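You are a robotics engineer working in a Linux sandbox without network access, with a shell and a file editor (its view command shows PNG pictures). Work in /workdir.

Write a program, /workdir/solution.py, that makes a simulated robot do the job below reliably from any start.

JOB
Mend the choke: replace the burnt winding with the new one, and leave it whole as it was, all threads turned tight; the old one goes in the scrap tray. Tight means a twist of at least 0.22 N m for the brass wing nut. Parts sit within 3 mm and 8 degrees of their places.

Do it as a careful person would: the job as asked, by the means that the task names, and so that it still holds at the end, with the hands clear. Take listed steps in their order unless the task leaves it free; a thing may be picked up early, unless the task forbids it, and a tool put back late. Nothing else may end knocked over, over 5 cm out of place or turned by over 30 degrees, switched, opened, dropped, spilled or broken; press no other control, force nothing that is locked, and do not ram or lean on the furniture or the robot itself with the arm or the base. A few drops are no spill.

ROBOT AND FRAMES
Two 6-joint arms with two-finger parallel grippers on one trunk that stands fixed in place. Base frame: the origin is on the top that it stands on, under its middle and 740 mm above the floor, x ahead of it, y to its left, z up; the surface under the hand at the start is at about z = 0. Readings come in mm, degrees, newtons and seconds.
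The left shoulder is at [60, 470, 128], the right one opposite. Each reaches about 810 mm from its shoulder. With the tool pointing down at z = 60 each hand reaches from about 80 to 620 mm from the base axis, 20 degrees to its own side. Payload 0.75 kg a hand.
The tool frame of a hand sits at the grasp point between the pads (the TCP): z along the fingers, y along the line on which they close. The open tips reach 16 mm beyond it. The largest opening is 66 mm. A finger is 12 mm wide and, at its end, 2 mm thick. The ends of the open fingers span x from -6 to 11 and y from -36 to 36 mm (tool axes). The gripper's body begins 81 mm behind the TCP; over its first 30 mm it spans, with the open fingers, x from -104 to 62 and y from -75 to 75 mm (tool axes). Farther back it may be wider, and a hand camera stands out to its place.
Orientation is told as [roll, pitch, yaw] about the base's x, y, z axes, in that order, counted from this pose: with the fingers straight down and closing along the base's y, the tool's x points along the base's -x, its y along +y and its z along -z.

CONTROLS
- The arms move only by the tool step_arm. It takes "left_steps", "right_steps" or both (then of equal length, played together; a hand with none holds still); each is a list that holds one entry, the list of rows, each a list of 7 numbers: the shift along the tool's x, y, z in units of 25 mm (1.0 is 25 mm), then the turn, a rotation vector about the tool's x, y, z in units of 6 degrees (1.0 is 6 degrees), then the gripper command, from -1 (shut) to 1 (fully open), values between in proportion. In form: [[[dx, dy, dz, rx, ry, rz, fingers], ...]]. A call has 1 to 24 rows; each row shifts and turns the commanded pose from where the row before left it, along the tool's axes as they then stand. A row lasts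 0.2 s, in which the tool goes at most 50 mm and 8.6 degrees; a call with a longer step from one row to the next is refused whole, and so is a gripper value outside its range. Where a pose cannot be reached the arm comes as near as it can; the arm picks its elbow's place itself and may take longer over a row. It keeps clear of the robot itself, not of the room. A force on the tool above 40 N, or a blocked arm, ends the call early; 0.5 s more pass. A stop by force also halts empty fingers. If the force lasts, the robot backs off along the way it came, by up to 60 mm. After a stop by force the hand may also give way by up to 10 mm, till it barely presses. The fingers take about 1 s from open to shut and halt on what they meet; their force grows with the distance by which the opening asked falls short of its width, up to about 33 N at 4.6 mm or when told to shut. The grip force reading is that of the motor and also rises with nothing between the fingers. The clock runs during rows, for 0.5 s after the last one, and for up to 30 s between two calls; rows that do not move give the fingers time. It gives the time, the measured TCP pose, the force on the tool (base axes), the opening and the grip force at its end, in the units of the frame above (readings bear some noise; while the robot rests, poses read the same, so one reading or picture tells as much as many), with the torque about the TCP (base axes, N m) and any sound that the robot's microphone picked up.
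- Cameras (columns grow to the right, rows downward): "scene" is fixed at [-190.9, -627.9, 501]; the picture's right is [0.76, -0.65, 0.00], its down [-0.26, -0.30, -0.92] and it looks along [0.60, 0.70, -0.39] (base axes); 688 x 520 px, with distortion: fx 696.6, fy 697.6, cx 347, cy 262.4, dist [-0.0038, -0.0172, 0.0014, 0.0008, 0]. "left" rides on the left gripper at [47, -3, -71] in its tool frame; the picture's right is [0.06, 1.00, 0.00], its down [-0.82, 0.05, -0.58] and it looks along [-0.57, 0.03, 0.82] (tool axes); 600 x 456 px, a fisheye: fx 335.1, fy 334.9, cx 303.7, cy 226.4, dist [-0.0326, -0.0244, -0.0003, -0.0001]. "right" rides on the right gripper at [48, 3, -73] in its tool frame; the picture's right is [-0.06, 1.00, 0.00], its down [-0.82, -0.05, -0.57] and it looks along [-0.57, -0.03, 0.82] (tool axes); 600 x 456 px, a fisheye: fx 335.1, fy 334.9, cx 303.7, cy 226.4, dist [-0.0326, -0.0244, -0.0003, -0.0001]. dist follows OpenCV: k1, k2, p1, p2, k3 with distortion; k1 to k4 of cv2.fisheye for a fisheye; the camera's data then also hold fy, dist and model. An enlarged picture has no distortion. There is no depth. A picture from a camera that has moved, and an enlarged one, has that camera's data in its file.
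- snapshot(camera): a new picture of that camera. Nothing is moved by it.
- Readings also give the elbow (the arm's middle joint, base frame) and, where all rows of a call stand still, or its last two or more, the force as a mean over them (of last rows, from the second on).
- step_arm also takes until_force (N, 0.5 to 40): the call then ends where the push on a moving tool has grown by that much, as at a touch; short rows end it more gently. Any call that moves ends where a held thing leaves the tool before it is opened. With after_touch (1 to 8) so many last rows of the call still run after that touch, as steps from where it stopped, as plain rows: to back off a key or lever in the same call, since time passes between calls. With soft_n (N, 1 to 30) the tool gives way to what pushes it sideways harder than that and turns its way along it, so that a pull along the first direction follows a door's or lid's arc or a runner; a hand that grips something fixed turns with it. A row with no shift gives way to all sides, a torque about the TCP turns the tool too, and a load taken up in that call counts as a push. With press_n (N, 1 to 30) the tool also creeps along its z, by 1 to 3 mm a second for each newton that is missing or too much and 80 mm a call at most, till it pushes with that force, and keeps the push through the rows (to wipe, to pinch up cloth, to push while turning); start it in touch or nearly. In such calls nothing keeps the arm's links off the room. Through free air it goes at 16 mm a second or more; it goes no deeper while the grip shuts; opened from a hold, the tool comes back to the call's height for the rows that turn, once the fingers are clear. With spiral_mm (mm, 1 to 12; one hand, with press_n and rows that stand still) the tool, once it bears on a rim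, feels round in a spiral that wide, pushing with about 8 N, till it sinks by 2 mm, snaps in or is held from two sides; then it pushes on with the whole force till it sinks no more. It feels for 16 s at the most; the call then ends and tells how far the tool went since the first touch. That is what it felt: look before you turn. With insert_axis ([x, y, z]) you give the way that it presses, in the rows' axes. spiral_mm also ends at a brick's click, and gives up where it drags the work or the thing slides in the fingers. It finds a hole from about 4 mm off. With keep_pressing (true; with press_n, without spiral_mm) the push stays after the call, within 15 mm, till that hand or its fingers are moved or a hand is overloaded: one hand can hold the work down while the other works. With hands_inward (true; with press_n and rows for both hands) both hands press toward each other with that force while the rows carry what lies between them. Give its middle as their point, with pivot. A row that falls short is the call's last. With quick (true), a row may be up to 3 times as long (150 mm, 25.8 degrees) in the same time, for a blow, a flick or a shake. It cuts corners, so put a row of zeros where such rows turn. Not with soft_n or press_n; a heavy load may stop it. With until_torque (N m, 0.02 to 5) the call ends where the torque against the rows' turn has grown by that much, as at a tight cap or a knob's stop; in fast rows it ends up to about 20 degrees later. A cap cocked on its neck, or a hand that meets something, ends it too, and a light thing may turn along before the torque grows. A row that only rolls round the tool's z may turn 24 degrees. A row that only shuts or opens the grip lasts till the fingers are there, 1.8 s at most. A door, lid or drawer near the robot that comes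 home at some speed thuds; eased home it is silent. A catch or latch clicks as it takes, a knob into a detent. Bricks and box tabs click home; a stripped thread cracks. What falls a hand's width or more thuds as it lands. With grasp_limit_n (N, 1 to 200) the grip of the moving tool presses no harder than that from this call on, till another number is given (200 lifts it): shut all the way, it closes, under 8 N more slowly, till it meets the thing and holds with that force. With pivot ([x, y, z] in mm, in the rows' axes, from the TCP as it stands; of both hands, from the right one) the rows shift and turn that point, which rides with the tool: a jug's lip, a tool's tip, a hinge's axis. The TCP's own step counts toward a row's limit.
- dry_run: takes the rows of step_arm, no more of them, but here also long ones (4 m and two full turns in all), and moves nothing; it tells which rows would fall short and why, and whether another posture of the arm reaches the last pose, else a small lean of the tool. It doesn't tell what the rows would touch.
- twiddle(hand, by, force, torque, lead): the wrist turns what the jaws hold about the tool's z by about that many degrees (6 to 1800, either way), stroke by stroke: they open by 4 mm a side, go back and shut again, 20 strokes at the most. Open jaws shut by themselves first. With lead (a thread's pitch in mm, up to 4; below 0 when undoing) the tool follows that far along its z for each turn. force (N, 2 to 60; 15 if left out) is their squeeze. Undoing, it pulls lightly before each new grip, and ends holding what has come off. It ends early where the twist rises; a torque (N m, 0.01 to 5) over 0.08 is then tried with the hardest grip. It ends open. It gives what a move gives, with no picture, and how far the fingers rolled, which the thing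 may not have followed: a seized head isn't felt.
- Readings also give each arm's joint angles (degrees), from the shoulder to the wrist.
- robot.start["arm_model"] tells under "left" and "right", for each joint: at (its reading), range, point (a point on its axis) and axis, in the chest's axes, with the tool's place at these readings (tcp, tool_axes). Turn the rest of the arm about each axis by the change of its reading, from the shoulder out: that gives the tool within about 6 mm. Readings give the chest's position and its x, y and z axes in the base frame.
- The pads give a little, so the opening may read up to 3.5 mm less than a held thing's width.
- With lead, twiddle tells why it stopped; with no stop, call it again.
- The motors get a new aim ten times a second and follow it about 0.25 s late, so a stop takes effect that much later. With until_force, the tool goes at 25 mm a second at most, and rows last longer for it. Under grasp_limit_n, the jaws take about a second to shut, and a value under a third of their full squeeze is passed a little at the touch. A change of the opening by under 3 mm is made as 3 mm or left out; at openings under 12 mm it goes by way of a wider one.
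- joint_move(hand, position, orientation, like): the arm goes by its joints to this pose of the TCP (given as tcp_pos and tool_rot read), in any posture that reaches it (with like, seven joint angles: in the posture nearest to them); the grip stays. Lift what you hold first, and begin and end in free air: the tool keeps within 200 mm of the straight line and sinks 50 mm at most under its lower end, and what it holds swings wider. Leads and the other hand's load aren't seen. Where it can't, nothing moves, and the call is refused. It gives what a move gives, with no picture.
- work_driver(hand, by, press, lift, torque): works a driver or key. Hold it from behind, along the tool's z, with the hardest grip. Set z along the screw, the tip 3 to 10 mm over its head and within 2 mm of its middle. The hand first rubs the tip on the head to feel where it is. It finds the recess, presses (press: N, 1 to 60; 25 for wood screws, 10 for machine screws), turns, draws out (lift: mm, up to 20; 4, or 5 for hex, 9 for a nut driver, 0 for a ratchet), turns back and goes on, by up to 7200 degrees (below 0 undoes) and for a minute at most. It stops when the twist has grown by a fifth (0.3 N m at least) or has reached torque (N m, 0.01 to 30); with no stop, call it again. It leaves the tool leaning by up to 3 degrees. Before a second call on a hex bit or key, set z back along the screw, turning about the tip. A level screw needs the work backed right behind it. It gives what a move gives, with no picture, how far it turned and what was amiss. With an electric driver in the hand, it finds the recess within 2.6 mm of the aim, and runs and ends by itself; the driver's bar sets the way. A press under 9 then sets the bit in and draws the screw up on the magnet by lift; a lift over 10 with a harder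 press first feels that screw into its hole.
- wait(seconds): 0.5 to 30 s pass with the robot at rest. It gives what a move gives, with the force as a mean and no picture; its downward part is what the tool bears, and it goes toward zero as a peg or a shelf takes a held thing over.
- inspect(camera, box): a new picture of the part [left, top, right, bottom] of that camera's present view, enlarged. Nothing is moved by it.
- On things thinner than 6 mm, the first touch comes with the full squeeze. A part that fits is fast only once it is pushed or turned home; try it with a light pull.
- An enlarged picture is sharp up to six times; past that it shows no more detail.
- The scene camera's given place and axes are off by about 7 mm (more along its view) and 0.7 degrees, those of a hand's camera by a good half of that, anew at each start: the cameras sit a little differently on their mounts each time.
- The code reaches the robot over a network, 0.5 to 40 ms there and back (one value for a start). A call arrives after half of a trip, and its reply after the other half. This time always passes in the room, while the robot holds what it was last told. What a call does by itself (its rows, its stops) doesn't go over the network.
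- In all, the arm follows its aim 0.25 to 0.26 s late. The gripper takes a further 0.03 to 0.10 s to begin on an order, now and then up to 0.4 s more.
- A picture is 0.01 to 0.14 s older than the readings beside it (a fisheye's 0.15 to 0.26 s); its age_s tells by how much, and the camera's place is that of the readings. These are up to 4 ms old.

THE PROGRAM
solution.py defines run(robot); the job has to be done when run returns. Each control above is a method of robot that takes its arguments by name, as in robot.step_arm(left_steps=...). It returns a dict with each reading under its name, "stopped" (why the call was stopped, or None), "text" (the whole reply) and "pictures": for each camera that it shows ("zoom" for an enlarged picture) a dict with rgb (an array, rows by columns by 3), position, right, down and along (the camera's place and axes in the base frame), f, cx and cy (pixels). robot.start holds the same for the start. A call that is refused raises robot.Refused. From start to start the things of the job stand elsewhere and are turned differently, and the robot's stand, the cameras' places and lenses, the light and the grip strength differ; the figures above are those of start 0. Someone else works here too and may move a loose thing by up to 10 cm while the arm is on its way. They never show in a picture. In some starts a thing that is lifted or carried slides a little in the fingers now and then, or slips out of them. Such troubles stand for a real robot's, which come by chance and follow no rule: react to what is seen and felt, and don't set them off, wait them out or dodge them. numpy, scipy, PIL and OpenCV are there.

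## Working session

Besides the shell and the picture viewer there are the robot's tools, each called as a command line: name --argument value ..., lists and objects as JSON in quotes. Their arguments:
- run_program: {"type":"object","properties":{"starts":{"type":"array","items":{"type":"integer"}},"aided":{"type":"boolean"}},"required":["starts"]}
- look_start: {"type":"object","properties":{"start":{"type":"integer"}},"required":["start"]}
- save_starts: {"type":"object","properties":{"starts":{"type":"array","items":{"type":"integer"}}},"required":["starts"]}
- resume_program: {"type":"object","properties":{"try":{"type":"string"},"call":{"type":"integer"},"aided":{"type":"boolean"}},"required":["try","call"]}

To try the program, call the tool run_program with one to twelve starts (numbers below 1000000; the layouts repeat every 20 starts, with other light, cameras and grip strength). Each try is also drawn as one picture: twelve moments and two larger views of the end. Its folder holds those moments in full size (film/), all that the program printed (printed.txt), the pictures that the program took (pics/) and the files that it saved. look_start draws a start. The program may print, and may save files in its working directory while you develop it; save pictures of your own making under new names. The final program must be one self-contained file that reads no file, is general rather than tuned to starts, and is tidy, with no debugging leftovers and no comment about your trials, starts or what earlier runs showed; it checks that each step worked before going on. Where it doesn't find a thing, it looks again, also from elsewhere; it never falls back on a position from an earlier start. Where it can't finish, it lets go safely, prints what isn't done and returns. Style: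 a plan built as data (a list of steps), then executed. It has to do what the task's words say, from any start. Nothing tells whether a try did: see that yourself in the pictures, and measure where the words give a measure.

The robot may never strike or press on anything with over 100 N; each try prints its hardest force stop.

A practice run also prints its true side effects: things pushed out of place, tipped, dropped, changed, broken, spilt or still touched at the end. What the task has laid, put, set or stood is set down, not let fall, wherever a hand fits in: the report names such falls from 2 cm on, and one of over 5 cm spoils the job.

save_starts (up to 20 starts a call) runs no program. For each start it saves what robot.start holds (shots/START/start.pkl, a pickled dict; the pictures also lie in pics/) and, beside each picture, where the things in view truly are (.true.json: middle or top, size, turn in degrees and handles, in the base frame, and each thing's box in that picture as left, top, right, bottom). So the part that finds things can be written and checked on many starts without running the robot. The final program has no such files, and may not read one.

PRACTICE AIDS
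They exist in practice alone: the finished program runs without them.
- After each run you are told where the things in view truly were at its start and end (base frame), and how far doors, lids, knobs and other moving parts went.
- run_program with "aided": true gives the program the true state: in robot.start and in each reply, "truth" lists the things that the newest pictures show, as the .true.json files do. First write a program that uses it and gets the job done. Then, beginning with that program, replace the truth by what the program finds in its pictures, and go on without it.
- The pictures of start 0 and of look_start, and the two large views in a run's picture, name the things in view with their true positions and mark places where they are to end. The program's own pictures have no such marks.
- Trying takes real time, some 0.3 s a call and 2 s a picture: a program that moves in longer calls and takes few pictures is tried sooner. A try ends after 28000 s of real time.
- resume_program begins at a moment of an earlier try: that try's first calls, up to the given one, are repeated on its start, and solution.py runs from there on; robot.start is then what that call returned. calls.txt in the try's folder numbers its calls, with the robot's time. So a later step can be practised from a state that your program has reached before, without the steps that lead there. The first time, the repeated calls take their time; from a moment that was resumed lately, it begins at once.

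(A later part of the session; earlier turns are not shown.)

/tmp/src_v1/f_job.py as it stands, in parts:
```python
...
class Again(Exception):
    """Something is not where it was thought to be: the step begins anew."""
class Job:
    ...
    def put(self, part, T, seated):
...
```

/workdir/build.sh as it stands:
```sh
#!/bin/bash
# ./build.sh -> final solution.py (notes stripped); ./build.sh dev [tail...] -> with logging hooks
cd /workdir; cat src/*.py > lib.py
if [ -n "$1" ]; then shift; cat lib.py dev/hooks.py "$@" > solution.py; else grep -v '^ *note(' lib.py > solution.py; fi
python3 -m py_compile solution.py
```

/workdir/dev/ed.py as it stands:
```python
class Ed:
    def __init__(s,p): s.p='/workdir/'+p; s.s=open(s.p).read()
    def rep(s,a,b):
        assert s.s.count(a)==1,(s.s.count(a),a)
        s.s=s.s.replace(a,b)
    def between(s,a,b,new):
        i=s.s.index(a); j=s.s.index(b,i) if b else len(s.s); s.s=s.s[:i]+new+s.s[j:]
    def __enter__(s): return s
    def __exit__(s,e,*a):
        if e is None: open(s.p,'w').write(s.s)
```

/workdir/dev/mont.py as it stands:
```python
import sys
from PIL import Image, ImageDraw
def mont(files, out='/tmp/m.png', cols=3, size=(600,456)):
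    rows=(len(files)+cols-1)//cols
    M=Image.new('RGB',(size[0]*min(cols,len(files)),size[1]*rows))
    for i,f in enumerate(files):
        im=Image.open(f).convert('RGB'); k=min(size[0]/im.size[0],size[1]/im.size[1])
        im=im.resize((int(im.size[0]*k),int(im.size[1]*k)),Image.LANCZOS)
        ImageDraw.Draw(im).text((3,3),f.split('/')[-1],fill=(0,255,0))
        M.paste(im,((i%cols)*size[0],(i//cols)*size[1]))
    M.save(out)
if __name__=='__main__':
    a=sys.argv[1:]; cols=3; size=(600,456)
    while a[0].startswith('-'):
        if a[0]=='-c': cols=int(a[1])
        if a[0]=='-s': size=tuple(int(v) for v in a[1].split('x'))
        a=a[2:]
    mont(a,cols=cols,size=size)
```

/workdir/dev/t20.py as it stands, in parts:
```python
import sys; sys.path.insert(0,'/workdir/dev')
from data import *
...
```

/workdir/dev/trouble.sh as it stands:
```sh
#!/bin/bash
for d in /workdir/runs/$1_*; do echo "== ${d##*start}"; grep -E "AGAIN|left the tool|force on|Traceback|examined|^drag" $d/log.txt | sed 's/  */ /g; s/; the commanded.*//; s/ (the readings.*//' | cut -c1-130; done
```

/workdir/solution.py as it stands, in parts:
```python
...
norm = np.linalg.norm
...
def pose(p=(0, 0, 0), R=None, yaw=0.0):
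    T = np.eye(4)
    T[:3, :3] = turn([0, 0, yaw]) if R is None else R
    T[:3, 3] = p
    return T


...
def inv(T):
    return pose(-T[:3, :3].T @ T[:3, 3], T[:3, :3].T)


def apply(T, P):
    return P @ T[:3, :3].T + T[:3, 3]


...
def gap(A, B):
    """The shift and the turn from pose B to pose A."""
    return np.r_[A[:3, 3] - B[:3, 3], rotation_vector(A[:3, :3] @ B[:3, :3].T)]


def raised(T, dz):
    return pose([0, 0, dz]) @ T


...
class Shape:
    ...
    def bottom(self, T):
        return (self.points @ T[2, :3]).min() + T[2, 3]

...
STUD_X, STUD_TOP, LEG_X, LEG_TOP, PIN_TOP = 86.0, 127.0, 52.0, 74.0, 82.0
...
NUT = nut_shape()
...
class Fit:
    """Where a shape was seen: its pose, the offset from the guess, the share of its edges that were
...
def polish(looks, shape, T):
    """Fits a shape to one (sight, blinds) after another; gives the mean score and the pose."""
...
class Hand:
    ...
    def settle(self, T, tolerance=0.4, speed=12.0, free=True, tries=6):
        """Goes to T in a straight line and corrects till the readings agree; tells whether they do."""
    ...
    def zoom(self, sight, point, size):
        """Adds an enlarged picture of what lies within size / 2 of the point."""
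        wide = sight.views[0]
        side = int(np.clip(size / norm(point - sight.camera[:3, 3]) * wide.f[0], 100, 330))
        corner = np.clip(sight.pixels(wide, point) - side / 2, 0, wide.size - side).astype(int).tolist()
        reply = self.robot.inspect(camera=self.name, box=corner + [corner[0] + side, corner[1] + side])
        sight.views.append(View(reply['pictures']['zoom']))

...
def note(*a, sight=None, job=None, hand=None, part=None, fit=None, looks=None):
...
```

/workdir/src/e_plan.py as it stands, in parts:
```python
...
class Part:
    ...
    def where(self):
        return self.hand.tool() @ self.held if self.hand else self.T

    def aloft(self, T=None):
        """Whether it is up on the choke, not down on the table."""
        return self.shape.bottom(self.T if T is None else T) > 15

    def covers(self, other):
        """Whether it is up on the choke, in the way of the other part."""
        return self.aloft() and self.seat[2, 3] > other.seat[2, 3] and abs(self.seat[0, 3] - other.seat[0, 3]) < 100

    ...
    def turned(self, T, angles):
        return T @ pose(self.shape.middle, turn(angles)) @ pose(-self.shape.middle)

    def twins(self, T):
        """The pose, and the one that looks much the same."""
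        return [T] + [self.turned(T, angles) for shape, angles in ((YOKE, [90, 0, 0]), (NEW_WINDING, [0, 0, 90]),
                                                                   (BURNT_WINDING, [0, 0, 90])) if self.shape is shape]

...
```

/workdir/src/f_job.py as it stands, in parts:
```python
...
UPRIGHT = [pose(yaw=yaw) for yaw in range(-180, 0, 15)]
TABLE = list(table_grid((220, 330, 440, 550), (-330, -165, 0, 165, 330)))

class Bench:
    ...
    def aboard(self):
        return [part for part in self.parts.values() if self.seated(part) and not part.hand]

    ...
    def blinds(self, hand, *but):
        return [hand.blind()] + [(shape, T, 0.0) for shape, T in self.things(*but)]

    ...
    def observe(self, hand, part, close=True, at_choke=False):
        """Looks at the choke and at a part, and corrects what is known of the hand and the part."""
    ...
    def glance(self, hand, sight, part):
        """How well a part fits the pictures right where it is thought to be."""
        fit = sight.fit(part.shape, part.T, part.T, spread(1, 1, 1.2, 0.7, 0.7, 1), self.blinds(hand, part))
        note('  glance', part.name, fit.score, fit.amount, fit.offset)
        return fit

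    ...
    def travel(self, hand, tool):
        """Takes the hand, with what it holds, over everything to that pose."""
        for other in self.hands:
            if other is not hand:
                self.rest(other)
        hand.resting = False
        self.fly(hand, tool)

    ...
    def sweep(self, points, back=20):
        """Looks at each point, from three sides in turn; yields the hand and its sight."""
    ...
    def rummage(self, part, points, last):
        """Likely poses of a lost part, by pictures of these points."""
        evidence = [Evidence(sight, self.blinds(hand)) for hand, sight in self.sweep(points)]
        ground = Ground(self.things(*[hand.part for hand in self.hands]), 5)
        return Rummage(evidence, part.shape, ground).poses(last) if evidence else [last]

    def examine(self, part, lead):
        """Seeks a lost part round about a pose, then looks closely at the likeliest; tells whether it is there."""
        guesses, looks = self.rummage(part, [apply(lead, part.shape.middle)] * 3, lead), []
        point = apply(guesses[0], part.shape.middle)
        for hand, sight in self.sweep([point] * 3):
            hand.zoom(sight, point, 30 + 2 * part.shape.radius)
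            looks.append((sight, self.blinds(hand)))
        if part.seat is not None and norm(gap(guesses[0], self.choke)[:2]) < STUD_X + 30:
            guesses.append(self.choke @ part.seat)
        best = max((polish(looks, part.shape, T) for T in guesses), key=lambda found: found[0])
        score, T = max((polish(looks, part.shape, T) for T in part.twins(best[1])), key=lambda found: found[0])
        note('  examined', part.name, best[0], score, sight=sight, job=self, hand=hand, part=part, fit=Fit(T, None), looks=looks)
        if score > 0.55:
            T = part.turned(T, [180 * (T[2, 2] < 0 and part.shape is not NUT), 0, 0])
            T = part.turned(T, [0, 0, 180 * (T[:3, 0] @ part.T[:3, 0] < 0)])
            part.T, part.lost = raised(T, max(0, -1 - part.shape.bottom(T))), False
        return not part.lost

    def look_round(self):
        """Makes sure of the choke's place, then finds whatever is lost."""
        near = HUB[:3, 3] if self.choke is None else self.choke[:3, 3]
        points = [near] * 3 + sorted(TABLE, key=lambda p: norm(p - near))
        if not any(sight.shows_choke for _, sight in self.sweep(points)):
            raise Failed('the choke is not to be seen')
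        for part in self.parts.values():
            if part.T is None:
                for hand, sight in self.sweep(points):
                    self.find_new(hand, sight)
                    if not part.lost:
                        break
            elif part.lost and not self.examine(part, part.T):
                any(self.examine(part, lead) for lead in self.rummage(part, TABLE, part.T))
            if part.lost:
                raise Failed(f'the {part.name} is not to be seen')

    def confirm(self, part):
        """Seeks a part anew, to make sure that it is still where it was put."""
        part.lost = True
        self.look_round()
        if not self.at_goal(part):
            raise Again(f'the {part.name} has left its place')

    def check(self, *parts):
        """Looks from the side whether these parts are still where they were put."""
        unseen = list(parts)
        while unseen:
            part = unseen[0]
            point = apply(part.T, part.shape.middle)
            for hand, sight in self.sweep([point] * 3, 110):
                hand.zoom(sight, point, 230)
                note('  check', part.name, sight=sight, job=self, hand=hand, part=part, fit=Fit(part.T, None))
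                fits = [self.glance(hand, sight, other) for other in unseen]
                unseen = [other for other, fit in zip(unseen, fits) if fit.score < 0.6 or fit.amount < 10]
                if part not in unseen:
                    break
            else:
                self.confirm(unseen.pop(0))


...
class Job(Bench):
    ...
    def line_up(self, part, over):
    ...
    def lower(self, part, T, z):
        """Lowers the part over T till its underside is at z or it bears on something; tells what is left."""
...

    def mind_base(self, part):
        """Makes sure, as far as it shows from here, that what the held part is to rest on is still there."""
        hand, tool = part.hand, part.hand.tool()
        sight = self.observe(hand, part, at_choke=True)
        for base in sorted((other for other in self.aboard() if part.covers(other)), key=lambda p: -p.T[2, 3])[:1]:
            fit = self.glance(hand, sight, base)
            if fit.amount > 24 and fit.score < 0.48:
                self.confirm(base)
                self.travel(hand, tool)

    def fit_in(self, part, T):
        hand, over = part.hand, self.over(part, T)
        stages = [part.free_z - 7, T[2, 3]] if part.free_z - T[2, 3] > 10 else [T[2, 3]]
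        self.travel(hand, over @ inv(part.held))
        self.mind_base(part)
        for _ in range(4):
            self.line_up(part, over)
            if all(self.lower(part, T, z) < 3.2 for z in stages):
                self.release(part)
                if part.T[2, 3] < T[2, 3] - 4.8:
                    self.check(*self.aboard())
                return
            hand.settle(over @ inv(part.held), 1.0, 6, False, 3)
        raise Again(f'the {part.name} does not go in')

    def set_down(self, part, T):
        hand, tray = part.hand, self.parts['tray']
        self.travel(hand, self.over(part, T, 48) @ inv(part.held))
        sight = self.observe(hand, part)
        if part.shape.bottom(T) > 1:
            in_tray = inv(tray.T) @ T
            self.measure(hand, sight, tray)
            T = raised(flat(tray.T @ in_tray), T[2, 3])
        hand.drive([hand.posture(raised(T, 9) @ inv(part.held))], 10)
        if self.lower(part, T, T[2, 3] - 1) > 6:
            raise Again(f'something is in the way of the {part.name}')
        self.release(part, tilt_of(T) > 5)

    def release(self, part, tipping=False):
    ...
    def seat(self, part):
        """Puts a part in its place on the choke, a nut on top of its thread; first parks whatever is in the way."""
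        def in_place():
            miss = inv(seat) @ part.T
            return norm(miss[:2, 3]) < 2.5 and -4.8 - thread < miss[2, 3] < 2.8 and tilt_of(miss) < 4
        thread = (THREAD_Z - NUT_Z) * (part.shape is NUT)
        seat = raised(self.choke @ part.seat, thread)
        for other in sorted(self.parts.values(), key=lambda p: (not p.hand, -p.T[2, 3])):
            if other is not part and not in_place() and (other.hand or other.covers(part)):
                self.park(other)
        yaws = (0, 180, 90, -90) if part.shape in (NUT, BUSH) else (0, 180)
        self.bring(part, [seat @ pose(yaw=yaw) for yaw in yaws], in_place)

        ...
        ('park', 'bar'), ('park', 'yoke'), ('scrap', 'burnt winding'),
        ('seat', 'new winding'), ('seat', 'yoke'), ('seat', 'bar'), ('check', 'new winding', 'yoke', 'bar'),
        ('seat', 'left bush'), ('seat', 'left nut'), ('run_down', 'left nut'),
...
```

```bash
cd /workdir && grep -h "glance burnt" runs/028_*/log.txt | awk '{printf "%s/%s ",$4,$5}'; echo; grep -h "glance new" runs/028_*/log.txt | awk '$5>45{printf "%s/%d ",$4,$5}'; echo; sed -n '/STEP seat right nut call 1399/,/STOLEN right nut/p' runs/028_start124/log.txt | grep -v "locate" | sed 's/  */ /g; s/; the commanded.*//; s/dq .*F/F/' | cut -c1-190 | sed -n '14,62p'
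```

```text
0.14/72.10 0.10/233.67 0.14/184.56 0.08/188.41 0.69/71.75 0.23/55.27 0.07/229.61 0.07/224.43 0.05/215.40 0.70/51.19 0.21/45.27 0.08/235.05 0.06/233.12 0.04/231.89 0.76/49.03 0.11/56.73 0.09/231.10 0.09/233.93 0.06/235.56 
0.30/105 0.30/124 0.29/54 0.69/124 0.69/110 0.70/110 0.70/110 0.70/110 0.69/111 0.38/83 0.30/139 0.39/98 0.74/112 0.71/104 0.71/117 0.71/117 0.74/117 0.73/117 0.52/108 0.33/151 0.55/98 0.77/119 0.78/118 0.73/116 0.75/116 0.77/116 0.74/116 0.77/116 0.78/127 0.78/128 0.76/115 0.74/120 0.74/122 0.74/121 
 drive r t=2009 mv [-0.1 -0.1 14. ] miss [ 1.72 1.52 -0.25 0.18 -0.29 0.07] F [2.2, 5.0, -0.7] 
 drive r t=2010 mv [-1.7 -1.5 0.2] miss [ 0.85 0.54 -0.84 0.07 -0.1 0.09] F [4.4, 6.6, -1.0] 
 see right nut 0.77 175.44 [ 0.25 -0.16 -0.03 0.08 0.22 0.26] o259.jpg err [-1.4 -1. 1.1] ttilt 0 at [278.5 -88.8 14.4] yaw -95.8 tilt 0.8 held [ 0.17 0.05 -0.84 -0.1 0.14 0.22]
 drive r t=2015 mv [ 73.5 73.8 118.2] miss [-0.15 0.3 3.75 0.27 -0.23 -0.02] F [-10.3, -13.1, -6.0] 
 see right nut 0.77 175.19 [ 0. 0. 0.02 0.08 -0.16 -0.03] o260.jpg err [-0.1 0. -1.2] ttilt 1 at [359.6 -17.6 134.1] yaw -94.6 tilt 0.4 held [ 0.15 0.04 -0.82 -0.03 -0.03 0.19]
 glance right bush 0.82 50.26 [-0.04 -0.06 0.2 -0.1 -0.02 -0. ]
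 see right nut 0.77 175.42 [ 0.02 -0. -0.04 -0. 0.09 0.02] o261.jpg err [-0.1 -0.1 -0.7] ttilt 1 at [359.6 -17.7 135.6] yaw -94.6 tilt 0.4 held [ 0.19 0.04 -0.86 -0.03 0.07 0.22]
 line up [ 0.96 0.95 3.57 0.4 -0.21 -0.24]
 drive r t=2018 mv [-0.8 -0.8 -3.5] miss [ 0.08 0.89 -0.52 0.09 -0.1 0.05] F [5.9, 9.8, 3.4] 
 drive r t=2019 mv [-0.1 -0.9 0.5] miss [ 0.96 -0.79 -0.51 -0.08 0.15 0.06] F [-6.5, -8.9, -4.3] 
 drive r t=2020 mv [-1. 0.8 0.5] miss [ 1.08 -0.34 1.3 0.12 0.02 0.11] F [-8.6, -12.4, -6.6] 
 drive r t=2022 mv [-1.1 0.3 -1.3] miss [-0.99 0.62 0.09 -0.13 -0.07 0.25] F [-4.0, -5.1, -2.9] 
 drive r t=2023 mv [ 1. -0.6 -0.1] miss [ 0.17 0.45 2.67 0.15 -0.16 0.04] F [-4.6, -6.4, -2.5] 
 drive r t=2024 mv [-0.2 -0.4 -2.7] miss [ 0.56 0.8 2.41 0.34 -0.16 0.02] F [6.7, 9.2, 4.8] 
 see right nut 0.77 178.08 [-0.01 -0. 0.02 0.07 -0.13 0.02] o262.jpg err [-0.7 -0. 1. ] ttilt 1 at [359.1 -17.6 135.3] yaw -94.3 tilt 0.4 held [ 0.15 0.03 -0.84 0.05 -0.06 0.23]
 line up [ 0.45 1.02 3.28 0.27 -0.28 0.01]
 drive r t=2026 mv [-0.3 -0.9 -3.2] miss [ 0.48 -0.29 0.2 0.04 0.14 0. ] F [-7.2, -8.9, -3.8] 
 drive r t=2028 mv [-0.5 0.3 -0.2] miss [ 0.54 -1. -2.8 -0.35 0.04 0.01] F [6.4, 9.1, 2.3] 
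 drive r t=2029 mv [-0.5 1. 2.8] miss [-0.86 -0.01 -1.67 -0.3 -0.01 0.06] F [9.9, 12.6, 5.1] 
 drive r t=2030 mv [0.9 0. 1.7] miss [-0.16 0.44 0.22 -0.02 -0.18 0.03] F [8.1, 12.7, 5.3] 
 drive r t=2032 mv [ 0.2 -0.4 -0.2] miss [-0.97 -0.42 -1.97 -0.3 0.25 0.03] F [-7.9, -10.8, -6.9] 
 drive r t=2033 mv [1. 0.4 2. ] miss [-0.03 0.16 -3.14 -0.06 0.12 0.05] F [8.6, 13.5, 4.9] 
 see right nut 0.77 178.03 [-0.01 -0. 0.01 -0.03 -0.02 -0.03] o263.jpg err [0.5 0.9 3.2] ttilt 1 at [359.2 -17.8 130.5] yaw -94.3 tilt 0.1 held [ 0.14 0.03 -0.83 0.02 -0.08 0.2 ]
 line up [ 0.54 0.83 -1.5 0.08 0.02 0.07]
 drive r t=2035 mv [-0.5 -0.8 1.5] miss [ 0.08 0.36 -8.18 -0.25 0.36 0.06] F [12.6, 17.3, 4.6] 
 drive r t=2036 mv [-0.1 -0.4 8.2] miss [-0.08 0.93 3.05 0.24 -0.13 0.15] F [2.7, 4.9, 1.3] 
 drive r t=2038 mv [ 0.1 -0.9 -3. ] miss [-0.15 0.48 -1.45 -0. 0.06 -0.11] F [8.5, 11.9, 3.2] 
 drive r t=2039 mv [ 0.2 -0.5 1.4] miss [-0.18 0.21 1.55 0.05 -0.09 -0.1 ] F [9.4, 13.3, 4.6] 
 see right nut 0.77 175.34 [-0.28 0.01 0.02 -0.15 -3.8 -0.02] o264.jpg err [-0.4 -0.3 2. ] ttilt 5 at [358.8 -18.9 133.3] yaw -94.4 tilt 3.9 held [-0.71 0.06 -0.82 -0.14 -3.88 0.18]
 line up [ 0.21 -0.32 1.28 -0.12 -3.85 -0.08]
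 drive r t=2041 mv [ 1. 0.2 -0.9] miss [ 0.13 -0.56 1.88 0.02 -0.05 0.21] F [3.3, 4.2, 2.3] 
 drive r t=2042 mv [-0.1 0.6 -1.9] miss [-0.27 -0.35 -3.65 -0.28 0.24 -0.23] F [-5.7, -6.3, -4.5] 
 drive r t=2044 mv [0.3 0.4 3.6] miss [-0.74 -0.41 -5.3 -0.48 0.2 0.03] F [-3.5, -6.3, -6.2] 
 drive r t=2045 mv [0.7 0.4 5.3] miss [-1.15 0.07 -2.28 -0.18 0.19 0. ] F [-4.7, -7.2, -5.1] 
 drive r t=2047 mv [ 1.2 -0.1 2.3] miss [ 0.62 0.28 3.23 0.26 -0.27 0.05] F [7.7, 9.6, 3.5] 
 drive r t=2048 mv [-0.6 -0.3 -3.2] miss [-0.06 0.19 -2.19 -0.08 0.22 0.06] F [-2.4, -2.3, -3.8] 
 see right nut 0.78 173.73 [-0.32 0.01 0.15 0.03 -3.63 -0.01] o265.jpg err [ 0.2 -0. -1.2] ttilt 4 at [359.4 -18.7 128.1] yaw -94.2 tilt 3.5 held [-1.58 0.07 -0.73 -0.12 -7.51 0.17]
 line up [ 0.8 -0.09 -3.88 -0.39 -3.5 0.11]
AGAIN the right hand cannot reach its place
 drive r t=2053 mv [-50.9 -20.8 77.4] miss [ 0.7 -0.8 4.34 0.51 -0.41 -0.05] F [2.8, 4.7, 2.4] 
STEP seat right nut call 1455 t 2053.1
move right nut right [358.63 -18.62 120.3 ] 85.65 slant 0.00 lean 0.77 7.51
 drive r t=2060 mv [ 49.4 20.8 -78.4] miss [ 1.06 -0.85 2.36 0.24 -0.12 -0.06] F [-1.4, -1.4, -2.3] 
 see right nut 0.76 175.08 [ 0.04 -0.03 -0.1 0.07 -0.31 -0.05] o266.jpg err [-0.2 0.4 -0.4] ttilt 0 at [359.2 -20.3 133.9] yaw 85.5 tilt 0.2 held [-1.59 0.03 -0.84 -0.06 -7.82 0.11]
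 glance right bush 0.75 41.04 [-0.12 -0.08 -0.08 -0.12 0. 0.01]
 see right nut 0.76 175.05 [-0.01 0.01 0.02 -0.11 -0.06 -0.02] o267.jpg err [-0.3 0.5 -0.4] ttilt 0 at [359.2 -20.2 133.9] yaw 85.5 tilt 0.3 held [-1.61 0.06 -0.81 -0.17 -7.88 0.1 ]
 line up [ 0.56 -1.6 1.94 -0.03 0.25 -0.14]
 drive r t=2062 mv [-0.7 1.5 -2. ] miss [ 1.24 -1.45 2.69 -0.11 -0.09 -0.16] F [-6.7, -11.1, -5.7] 
 drive r t=2063 mv [-1.2 1.5 -2.7] miss [-0.33 -0.83 -0.02 -0.25 0.01 0.1 ] F [-4.7, -6.6, -5.3] 
```

```bash
cd /workdir && cat > /tmp/e2.py <<'E'
import sys; sys.path.insert(0,'/workdir/dev')
from ed import Ed
with Ed('src/e_plan.py') as e:
    e.rep('''        """Whether it is up on the choke, in the way of the other part."""
        return self.aloft() and self.seat''','''        """Whether its place on the choke is above the other part's."""
        return self.seat''')
with Ed('src/f_job.py') as e:
    e.between('    def examine(self, part, lead):','    def look_round(self):','''    def examine(self, part, lead):
        """Seeks a lost part round about a pose, then looks closely at the likeliest; gives its score and pose."""
        guesses, looks = self.rummage(part, [apply(lead, part.shape.middle)] * 3, lead), []
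        point = apply(guesses[0], part.shape.middle)
        for hand, sight in self.sweep([point] * 3):
            hand.zoom(sight, point, 30 + 2 * part.shape.radius)
            looks.append((sight, self.blinds(hand)))
        if part.seat is not None and norm(gap(guesses[0], self.choke)[:2]) < STUD_X + 30:
            guesses.append(self.choke @ part.seat)
        best = max((polish(looks, part.shape, T) for T in guesses), key=lambda found: found[0])
        score, T = max((polish(looks, part.shape, T) for T in part.twins(best[1])), key=lambda found: found[0])
        note('  examined', part.name, best[0], score, sight=sight, job=self, hand=hand, part=part, fit=Fit(T, None), looks=looks)
        return score, T

    def seek(self, part):
        """Finds a lost part near where it last was or, if that is in doubt, anywhere on the table."""
        score, T = self.examine(part, part.T)
        for lead in self.rummage(part, TABLE, part.T) if score < SURE else ():
            other, at = self.examine(part, lead)
            if other > SURE or other > score and score < LIKELY:
                score, T = other, at
            if score > SURE:
                break
        if score > LIKELY:
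            T = part.turned(T, [180 * (T[2, 2] < 0 and part.shape is not NUT), 0, 0])
            T = part.turned(T, [0, 0, 180 * (T[:3, 0] @ part.T[:3, 0] < 0)])
            part.T, part.lost = raised(T, max(0, -1 - part.shape.bottom(T))), False

''')
    e.rep('''            elif part.lost and not self.examine(part, part.T):
                any(self.examine(part, lead) for lead in self.rummage(part, TABLE, part.T))
''','''            elif part.lost:
                self.seek(part)
''')
    e.rep('''TABLE = list(''','''LIKELY, SURE = 0.55, 0.66               # shares of a part's edges found in the pictures
TABLE = list(''')
    e.between('    def confirm(self, part):','    def check(self, *parts):','''    def confirm(self, part):
        """Seeks a part anew, to make sure that it is still where it was put."""
        put, part.lost = inv(self.choke) @ part.T, True
        self.look_round()
        if norm(apply(self.choke @ put, part.shape.middle) - apply(part.T, part.shape.middle)) > 10:
            raise Again(f'the {part.name} has left its place')
        part.T = self.choke @ put

''')
    e.rep("if fit.score < 0.6 or fit.amount < 10]","if fit.score < 0.64 or fit.amount < 10]")
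    e.between('    def mind_base(self, part):','    def set_down(self, part, T):','''    def fit_in(self, part, T):
        """Lowers a part onto the choke, minding that what it is to rest on is still there.  Where it catches,
        it is aimed a little to the other side."""
        hand, over, aim = part.hand, self.over(part, T), np.eye(4)
        base = max((other for other in self.aboard() if part.covers(other)), key=lambda p: p.T[2, 3], default=None)
        stages = [part.free_z - 7, T[2, 3]] if part.free_z - T[2, 3] > 10 else [T[2, 3]]
        self.travel(hand, over @ inv(part.held))
        fit = base and self.glance(hand, self.observe(hand, part, at_choke=True), base)
        if fit and fit.amount > 24 and fit.score < 0.48:
            self.confirm(base)
            self.travel(hand, over @ inv(part.held))
        for _ in range(4):
            self.line_up(part, aim @ over)
            if all(self.lower(part, aim @ T, z) < 3.2 for z in stages):
                self.release(part)
                if base and part.T[2, 3] < T[2, 3] - 4.8:
                    self.confirm(base)
                return
            astray = gap(part.where(), aim @ T)[:3] * [1, 1, 0]
            aim = pose(-0.4 * astray / norm(astray))
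            hand.settle(over @ inv(part.held), 1.0, 6, False, 3)
        raise Again(f'the {part.name} does not go in')

''')
    e.rep("(other.hand or other.covers(part))","(other.hand or other.aloft() and other.covers(part))")
    e.rep("('check', 'new winding', 'yoke', 'bar'),","('check', 'new winding'),")
E
python3 /tmp/e2.py && sed -i "s/; tray=job.parts\['tray'\]//; /^    tray=job.parts/d" dev/thefts.py && ./build.sh && python3 dev/lint.py; awk 'length>120' solution.py; cp final_v1.py solution.py; sed -n '/def rummage/,/def look_round/p' src/f_job.py | head -8
```

```text
    def rummage(self, part, points, last):
        """Likely poses of a lost part, by pictures of these points."""
        evidence = [Evidence(sight, self.blinds(hand)) for hand, sight in self.sweep(points)]
        ground = Ground(self.things(*[hand.part for hand in self.hands]), 5)
        return Rummage(evidence, part.shape, ground).poses(last) if evidence else [last]

    def examine(self, part, lead):
        """Seeks a lost part round about a pose, then looks closely at the likeliest; gives its score and pose."""
```

```bash
cd /workdir && python3 - <<'E'
import sys; sys.path.insert(0,'/workdir/dev')
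from ed import Ed
with Ed('src/f_job.py') as e:
    e.rep("if part.seat is not None and norm(gap(guesses[0], self.choke)[:2]) < STUD_X + 30:","if part.seat is not None and min(norm(gap(T, self.choke)[:2]) for T in (lead, guesses[0])) < STUD_X + 30:")
E
cat > dev/alarms.py <<'E'

# ======== false-alarm harness: every glance fails
_glance=Job.glance
def glance(job,hand,sight,part):
    fit=_glance(job,hand,sight,part); fit.score,fit.amount=0.3,50; return fit
Job.glance=glance
E
./build.sh dev dev/alarms.py
```

```text
(no output)
```

run_program --starts '[126,137,152]' --aided true

```text
start 126: the program ran to its end; ended at 2221 s after 1204 calls; force stops 0; side effects: none; picture: runs/029_start126/film.png
truly, at the start (base frame, mm): winding middle [370.0, 122.0, 49.0], turned -90.0 degrees; winding middle [495.0, 266.0, 23.0], turned -100.0 degrees; winding middle [370.0, 18.0, 49.0], turned -90.0 degrees; laminated iron yoke middle [370.0, 70.0, 85.0], turned -90.0 degrees; clamp bar middle [370.0, 70.0, 101.0], turned -90.0 degrees; white insulating bush middle [370.0, 156.0, 109.0], turned -90.0 degrees; white insulating bush middle [370.0, -16.0, 109.0], turned -90.0 degrees; brass wing nut middle [370.0, 156.0, 124.0], turned -90.0 degrees; brass wing nut middle [370.0, -16.0, 124.0], turned -90.0 degrees; burnt winding middle [370.0, 70.0, 49.0], turned -90.0 degrees; scrap tray top [430.0, -200.0, 4.0], turned -90.0 degrees; choke core middle [370.0, 70.0, 64.0], turned -90.0 degrees; scrap tray middle [430.0, -200.0, 16.0], turned -90.0 degrees
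truly, at the end (base frame, mm): winding middle [369.0, 122.0, 49.0], turned -90.0 degrees; winding middle [370.0, 69.0, 49.0], turned -90.0 degrees; winding middle [370.0, 18.0, 49.0], turned -90.0 degrees; laminated iron yoke middle [369.0, 70.0, 85.0], turned -90.0 degrees; clamp bar middle [369.0, 70.0, 101.0], turned -90.0 degrees; white insulating bush middle [369.0, 155.0, 110.0], turned -90.0 degrees; white insulating bush middle [370.0, -15.0, 110.0], turned -90.0 degrees; brass wing nut middle [369.0, 156.0, 125.0], turned 92.0 degrees; brass wing nut middle [296.0, -100.0, 10.0], turned 10.0 degrees; burnt winding middle [430.0, -199.0, 27.0], turned -90.0 degrees; scrap tray top [430.0, -200.0, 4.0], turned -90.0 degrees; scrap tray middle [430.0, -200.0, 16.0], turned -90.0 degrees; choke core middle [369.0, 70.0, 64.0], turned -90.0 degrees; cream pole wedge middle [404.0, -735.0, 34.0], turned 2.0 degrees
Stopped: the right bush is not to be seen.  Not done: seat right nut, run_down right nut, snug right nut, tighten left nut, tighten right nut, tighten left nut, check new winding burnt winding, clear

start 137: the program ran to its end; ended at 2224 s after 1213 calls; force stops 0; side effects: none; picture: runs/029_start137/film.png
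truly, at the start (base frame, mm): winding middle [320.0, 72.0, 49.0], turned -90.0 degrees; winding middle [408.0, 129.0, 23.0], turned -9.0 degrees; winding middle [320.0, -32.0, 49.0], turned -90.0 degrees; laminated iron yoke middle [320.0, 20.0, 85.0], turned -90.0 degrees; clamp bar middle [320.0, 20.0, 101.0], turned -90.0 degrees; white insulating bush middle [320.0, 106.0, 109.0], turned -90.0 degrees; white insulating bush middle [320.0, -66.0, 109.0], turned -90.0 degrees; brass wing nut middle [320.0, 106.0, 124.0], turned -90.0 degrees; brass wing nut middle [320.0, -66.0, 124.0], turned -90.0 degrees; burnt winding middle [320.0, 20.0, 49.0], turned -90.0 degrees; scrap tray top [380.0, -250.0, 4.0], turned -90.0 degrees; choke core middle [320.0, 20.0, 64.0], turned -90.0 degrees; scrap tray middle [380.0, -250.0, 16.0], turned -90.0 degrees
truly, at the end (base frame, mm): winding middle [319.0, 72.0, 49.0], turned -90.0 degrees; winding middle [320.0, 20.0, 49.0], turned -90.0 degrees; winding middle [319.0, -32.0, 49.0], turned -90.0 degrees; laminated iron yoke middle [319.0, 20.0, 85.0], turned -90.0 degrees; clamp bar middle [319.0, 20.0, 101.0], turned -90.0 degrees; white insulating bush middle [319.0, 106.0, 110.0], turned -90.0 degrees; white insulating bush middle [320.0, -66.0, 110.0], turned -90.0 degrees; brass wing nut middle [319.0, 106.0, 126.0], turned 89.0 degrees; brass wing nut middle [218.0, -126.0, 10.0], turned 14.0 degrees; burnt winding middle [380.0, -249.0, 27.0], turned -91.0 degrees; scrap tray top [380.0, -250.0, 4.0], turned -90.0 degrees; scrap tray middle [380.0, -250.0, 16.0], turned -90.0 degrees; choke core middle [319.0, 20.0, 64.0], turned -90.0 degrees
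Stopped: the right bush is not to be seen.  Not done: seat right nut, run_down right nut, snug right nut, tighten left nut, tighten right nut, tighten left nut, check new winding burnt winding, clear

start 152: the program ran to its end; ended at 1767 s after 962 calls; force stops 0; side effects: none; picture: runs/029_start152/film.png
truly, at the start (base frame, mm): winding middle [370.0, 22.0, 49.0], turned -90.0 degrees; winding middle [418.0, 120.0, 23.0], turned 171.0 degrees; winding middle [370.0, -82.0, 49.0], turned -90.0 degrees; laminated iron yoke middle [370.0, -30.0, 85.0], turned -90.0 degrees; clamp bar middle [370.0, -30.0, 101.0], turned -90.0 degrees; white insulating bush middle [370.0, 56.0, 109.0], turned -90.0 degrees; white insulating bush middle [370.0, -116.0, 109.0], turned -90.0 degrees; brass wing nut middle [370.0, 56.0, 124.0], turned -90.0 degrees; brass wing nut middle [370.0, -116.0, 124.0], turned -90.0 degrees; burnt winding middle [370.0, -30.0, 49.0], turned -90.0 degrees; scrap tray top [430.0, -300.0, 4.0], turned -90.0 degrees; choke core middle [370.0, -30.0, 64.0], turned -90.0 degrees; scrap tray middle [430.0, -300.0, 16.0], turned -90.0 degrees
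truly, at the end (base frame, mm): winding middle [370.0, 22.0, 49.0], turned -90.0 degrees; winding middle [370.0, -30.0, 49.0], turned 90.0 degrees; winding middle [370.0, -82.0, 49.0], turned -90.0 degrees; laminated iron yoke middle [370.0, -30.0, 85.0], turned -90.0 degrees; clamp bar middle [370.0, -30.0, 101.0], turned -90.0 degrees; white insulating bush middle [370.0, 55.0, 110.0], turned -68.0 degrees; white insulating bush middle [226.0, -114.0, 5.0], turned -90.0 degrees; brass wing nut middle [308.0, 140.0, 10.0], turned 174.0 degrees; brass wing nut middle [302.0, -187.0, 10.0], turned -94.0 degrees; burnt winding middle [430.0, -299.0, 27.0], turned -90.0 degrees; scrap tray top [430.0, -300.0, 4.0], turned -90.0 degrees; scrap tray middle [430.0, -300.0, 16.0], turned -90.0 degrees; choke core middle [370.0, -30.0, 64.0], turned -90.0 degrees
Stopped: the left bush is not to be seen.  Not done: seat left nut, run_down left nut, seat right bush, seat right nut, run_down right nut, snug right nut, tighten left nut, tighten right nut, tighten left nut, check new winding burnt winding, clear
```

```bash
cd /workdir && cp final_v1.py solution.py; for s in 126 137 152; do echo == $s; grep -E "^STEP seat|^STEP check|AGAIN|examined|glance" runs/029_start$s/log.txt | sed 's/  */ /g; s/ \[.*\]$//; s/ call.*//; s/ ttilt.*//' | cut -c1-80 | tr '\n' ';' | cut -c1-1900; echo; done; f=$(grep "examined right bush" runs/029_start126/log.txt | head -1 | grep -o "o[0-9]*.jpg"); g=$(grep "examined left bush" runs/029_start152/log.txt | head -1 | grep -o "o[0-9]*.jpg"); python3 dev/mont.py -c 1 -s 1200x500 runs/029_start126/$f runs/029_start152/$g
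```

```text
== 126
STEP seat new winding;STEP seat yoke; glance new winding 0.71 31.45; examined new winding 0.72 0.72 o085.jpg err [-0.7 0.2 1.9];STEP seat bar; glance yoke 0.00 0.00; examined yoke 0.74 0.74 o092.jpg err [-0.7 1.1 1.7];STEP check new winding; glance new winding 0.76 115.06; glance new winding 0.66 131.24; glance new winding 0.76 64.41; examined new winding 0.02 0.02 o103.jpg err [165.4 233.4 -21.6]; examined new winding 0.64 0.64 o104.jpg err [0.3 0.6 2.3]; examined new winding 0.66 0.66 o105.jpg err [0.3 0.6 1.7]; examined new winding 0.68 0.69 o106.jpg err [0.2 0.7 2.1];STEP seat left bush; glance bar 0.84 135.56; examined bar 0.80 0.80 o111.jpg err [ 0.8 -0.1 -0. ];STEP seat left nut; glance left bush 0.75 49.08; examined left bush 0.63 0.63 o118.jpg err [-0.5 0.1 0.7]; examined left bush 0.57 0.57 o119.jpg err [-1. 1. -0.5]; examined left bush 0.55 0.55 o120.jpg err [-0.5 0.1 1.7]; examined left bush 0.57 0.57 o121.jpg err [-1. -0.1 1.1]; examined left bush 0.57 0.57 o122.jpg err [-1. 0. 1.8];STEP seat right bush; glance bar 0.82 123.87; examined bar 0.01 0.01 o140.jpg err [ 185.7 -550.9 -54.6]; examined bar 0.67 0.67 o141.jpg err [-0.7 -0.6 1.2];STEP seat right nut; glance right bush 0.78 44.26; examined right bush 0.38 0.38 o150.jpg err [-1. -1. -0.5]; examined right bush 0.46 0.46 o151.jpg err [-3.6 -3.8 0.1]; examined right bush 0.46 0.46 o152.jpg err [-0.9 0.7 0.4]; examined right bush 0.44 0.43 o153.jpg err [-2.6 -1.5 -3.7]; examined right bush 0.39 0.39 o154.jpg err [-2.9 -1.9 -3. ];

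== 137
STEP seat new winding;STEP seat yoke; glance new winding 0.75 30.49; examined new winding 0.31 0.31 o077.jpg err [0. 0. 0.]; examined new winding 0.67 0.70 o078.jpg err [ 0.3 -0. 1. ];STEP seat bar; glance yoke 0.00 0.00; examined yoke 0.68 0.68 o088.jpg err [ 0. 0.1 -0.9];STEP check new winding; glance new winding 0.79 110.87; glance new winding 0.69 129.46; glance new winding 0.78 72.23; examined new winding 0.39 0.39 o097.jpg err [0. 0. 0.]; examined new winding 0.64 0.65 o098.jpg err [-0.4 -1.2 1.8]; examined new winding 0.67 0.67 o099.jpg err [-0.1 -3.2 3.6];STEP seat left bush; glance bar 0.87 132.98; examined bar 0.83 0.83 o104.jpg err [ 0.8 -0.6 0.1];STEP seat left nut; glance left bush 0.81 43.71; examined left bush 0.56 0.56 o112.jpg err [ 0.4 -0.9 1. ]; examined left bush 0.44 0.44 o113.jpg err [-0. 0. -0.5]; examined left bush 0.40 0.39 o114.jpg err [ 0.7 -0.9 -0.4]; examined left bush 0.53 0.53 o115.jpg err [ 0.3 -0.8 1.2]; examined left bush 0.41 0.41 o116.jpg err [-0. 0. -0.5];STEP seat right bush; glance bar 0.83 133.92; examined bar 0.76 0.76 o134.jpg err [ 0.4 -0.2 -0.3];STEP seat right nut; glance right bush 0.77 46.42; examined right bush 0.43 0.41 o143.jpg err [-1.1 -2.6 1.2]; examined right bush 0.33 0.34 o144.jpg err [-3.4 -1.9 1.1]; examined right bush 0.45 0.46 o145.jpg err [-1.9 -1.3 9.6]; examined right bush 0.46 0.43 o146.jpg err [-2.2 -0.3 -5.7]; examined right bush 0.45 0.47 o147.jpg err [-2.2 -0.8 -4.2];

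== 152
STEP seat new winding;STEP seat yoke;AGAIN the right hand was stopped; examined yoke 0.84 0.84 o082.jpg err [0.2 1.6 1.6];STEP seat yoke;AGAIN the yoke has been dragged; examined yoke 0.85 0.85 o084.jpg err [0.2 1.7 0.6];STEP seat yoke; glance new winding 0.78 34.48; examined new winding 0.82 0.82 o090.jpg err [-0.4 0.8 -0. ];STEP seat bar; glance yoke 0.00 0.00; examined yoke 0.66 0.63 o098.jpg err [-0.1 0.8 2.3]; examined yoke 0.71 0.71 o099.jpg err [-0. 0.4 0.8];STEP check new winding; glance new winding 0.79 115.81; glance new winding 0.72 131.24; glance new winding 0.79 63.57; examined new winding 0.36 0.36 o109.jpg err [ 0. -0. 0.]; examined new winding 0.74 0.74 o110.jpg err [-0.2 0.5 0.9];STEP seat left bush; glance bar 0.83 141.90; examined bar 0.78 0.78 o115.jpg err [0.6 0.1 0.8];STEP seat left nut; glance left bush 0.82 48.15; examined left bush 0.35 0.36 o124.jpg err [-1.3 2.8 -1.2]; examined left bush 0.52 0.35 o125.jpg err [-1.4 3. -0.5]; examined left bush 0.42 0.42 o126.jpg err [0.3 0.7 0.4]; examined left bush 0.46 0.30 o127.jpg err [ 0.8 0.3 -1.9]; examined left bush 0.43 0.43 o128.jpg err [0.5 0.8 1.8];
```

View /tmp/m.png

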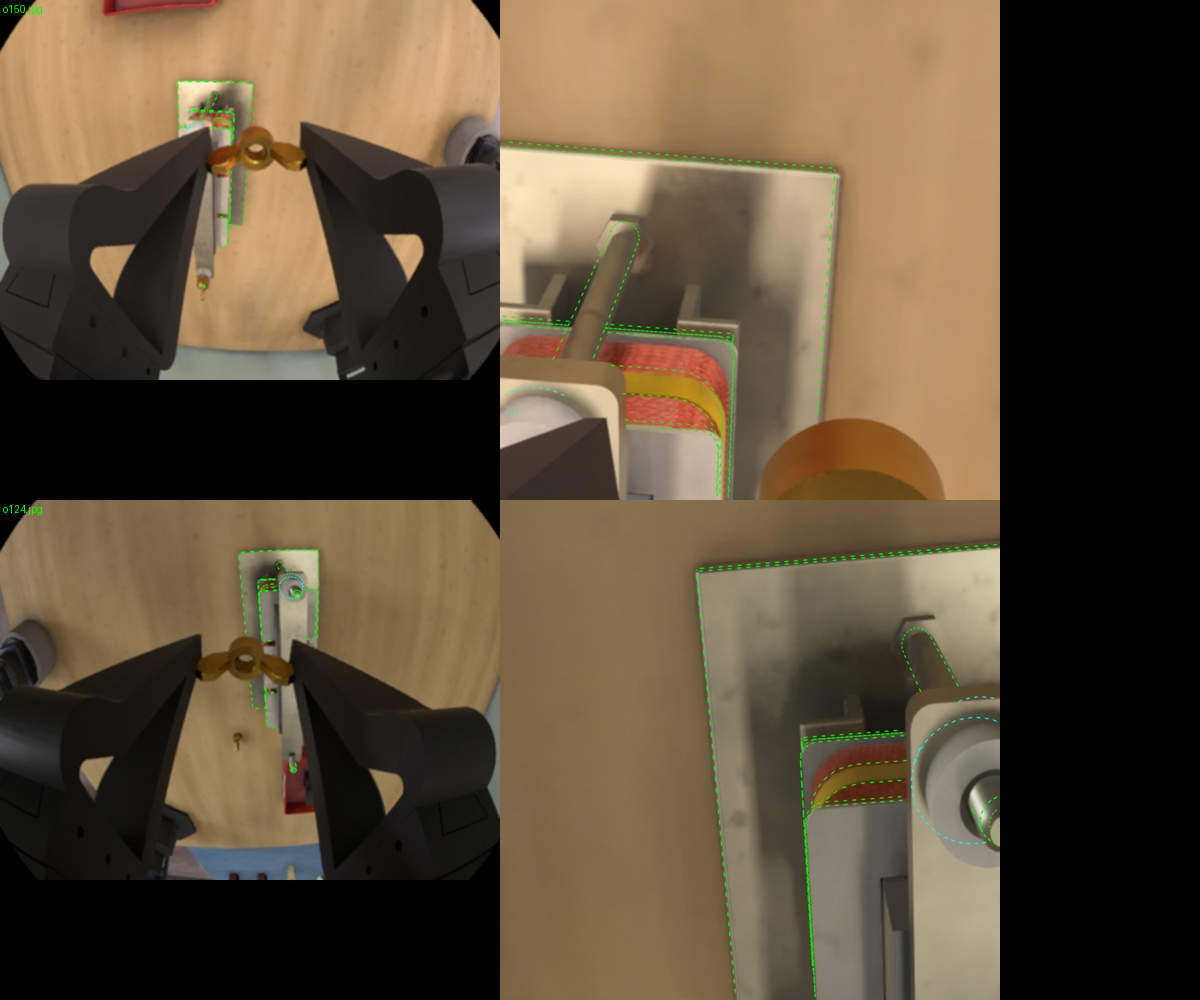

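```bash
cd /workdir && cat > /tmp/e3.py <<'E'
import sys; sys.path.insert(0,'/workdir/dev')
from ed import Ed
with Ed('src/e_plan.py') as e:
    e.rep('''    def twins(self, T):
''','''    def found(self, T):
        """Takes in that it was seen at this pose, which it may fit upside down or end for end."""
        T = self.turned(T, [180 * (T[2, 2] < 0 and self.shape is not NUT), 0, 0])
        T = self.turned(T, [0, 0, 180 * (T[:3, 0] @ self.T[:3, 0] < 0)])
        self.T, self.lost = raised(T, max(0, -1 - self.shape.bottom(T))), False

    def twins(self, T):
''')
with Ed('src/f_job.py') as e:
    e.between('    def examine(self, part, lead):','    def look_round(self):','''    def leads(self, part):
        """Yields lists of guesses at a lost part: round about its last pose, right there, anywhere on the table."""
        def around(T):
            guesses = self.rummage(part, [apply(T, part.shape.middle)] * 3, T)
            near = part.seat is not None and norm(gap(guesses[0], self.choke)[:2]) < STUD_X + 30
            return guesses + [self.choke @ part.seat] if near else guesses
        yield around(part.T)
        yield [part.T]
        yield from map(around, self.rummage(part, TABLE, part.T))

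    def examine(self, part, guesses):
        """Looks closely at the first guess; gives the score and the pose of the one that fits best."""
        point, looks = apply(guesses[0], part.shape.middle), []
        for hand, sight in self.sweep([point] * 3):
            hand.zoom(sight, point, 30 + 2 * part.shape.radius)
            looks.append((sight, self.blinds(hand)))
        best = max((polish(looks, part.shape, T) for T in guesses), key=lambda found: found[0])
        score, T = max((polish(looks, part.shape, T) for T in part.twins(best[1])), key=lambda found: found[0])
        note('  examined', part.name, best[0], score, sight=sight, job=self, hand=hand, part=part, fit=Fit(T, None), looks=looks)
        return score, T

    def seek(self, part):
        """The score and the pose of the first sure sighting of a lost part, else of the first likely one."""
        sightings = []
        for guesses in self.leads(part):
            sightings.append(self.examine(part, guesses))
            if sightings[-1][0] > SURE:
                return sightings[-1]
        return max(sightings, key=lambda found: found[0] > LIKELY)

''')
    e.rep('''                self.seek(part)
''','''                score, T = self.seek(part)
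                if score > LIKELY:
                    part.found(T)
''')
    e.between('    def confirm(self, part):','    def check(self, *parts):','''    def confirm(self, part):
        """Seeks a part that does not show where it was put; it counts as there unless it is found elsewhere."""
        part.lost = True
        score, T = self.seek(part)
        if score > SURE and norm(apply(T, part.shape.middle) - apply(part.T, part.shape.middle)) > 10:
            part.found(T)
            raise Again(f'the {part.name} has left its place')
        if score < LIKELY:
            print(f'The {part.name} is not clearly seen in its place, nor anywhere else.')
        part.lost = False

''')
E
python3 /tmp/e3.py && ./build.sh && python3 dev/lint.py; awk 'length>120' solution.py; ./build.sh dev dev/alarms.py
```

```text
(no output)
```

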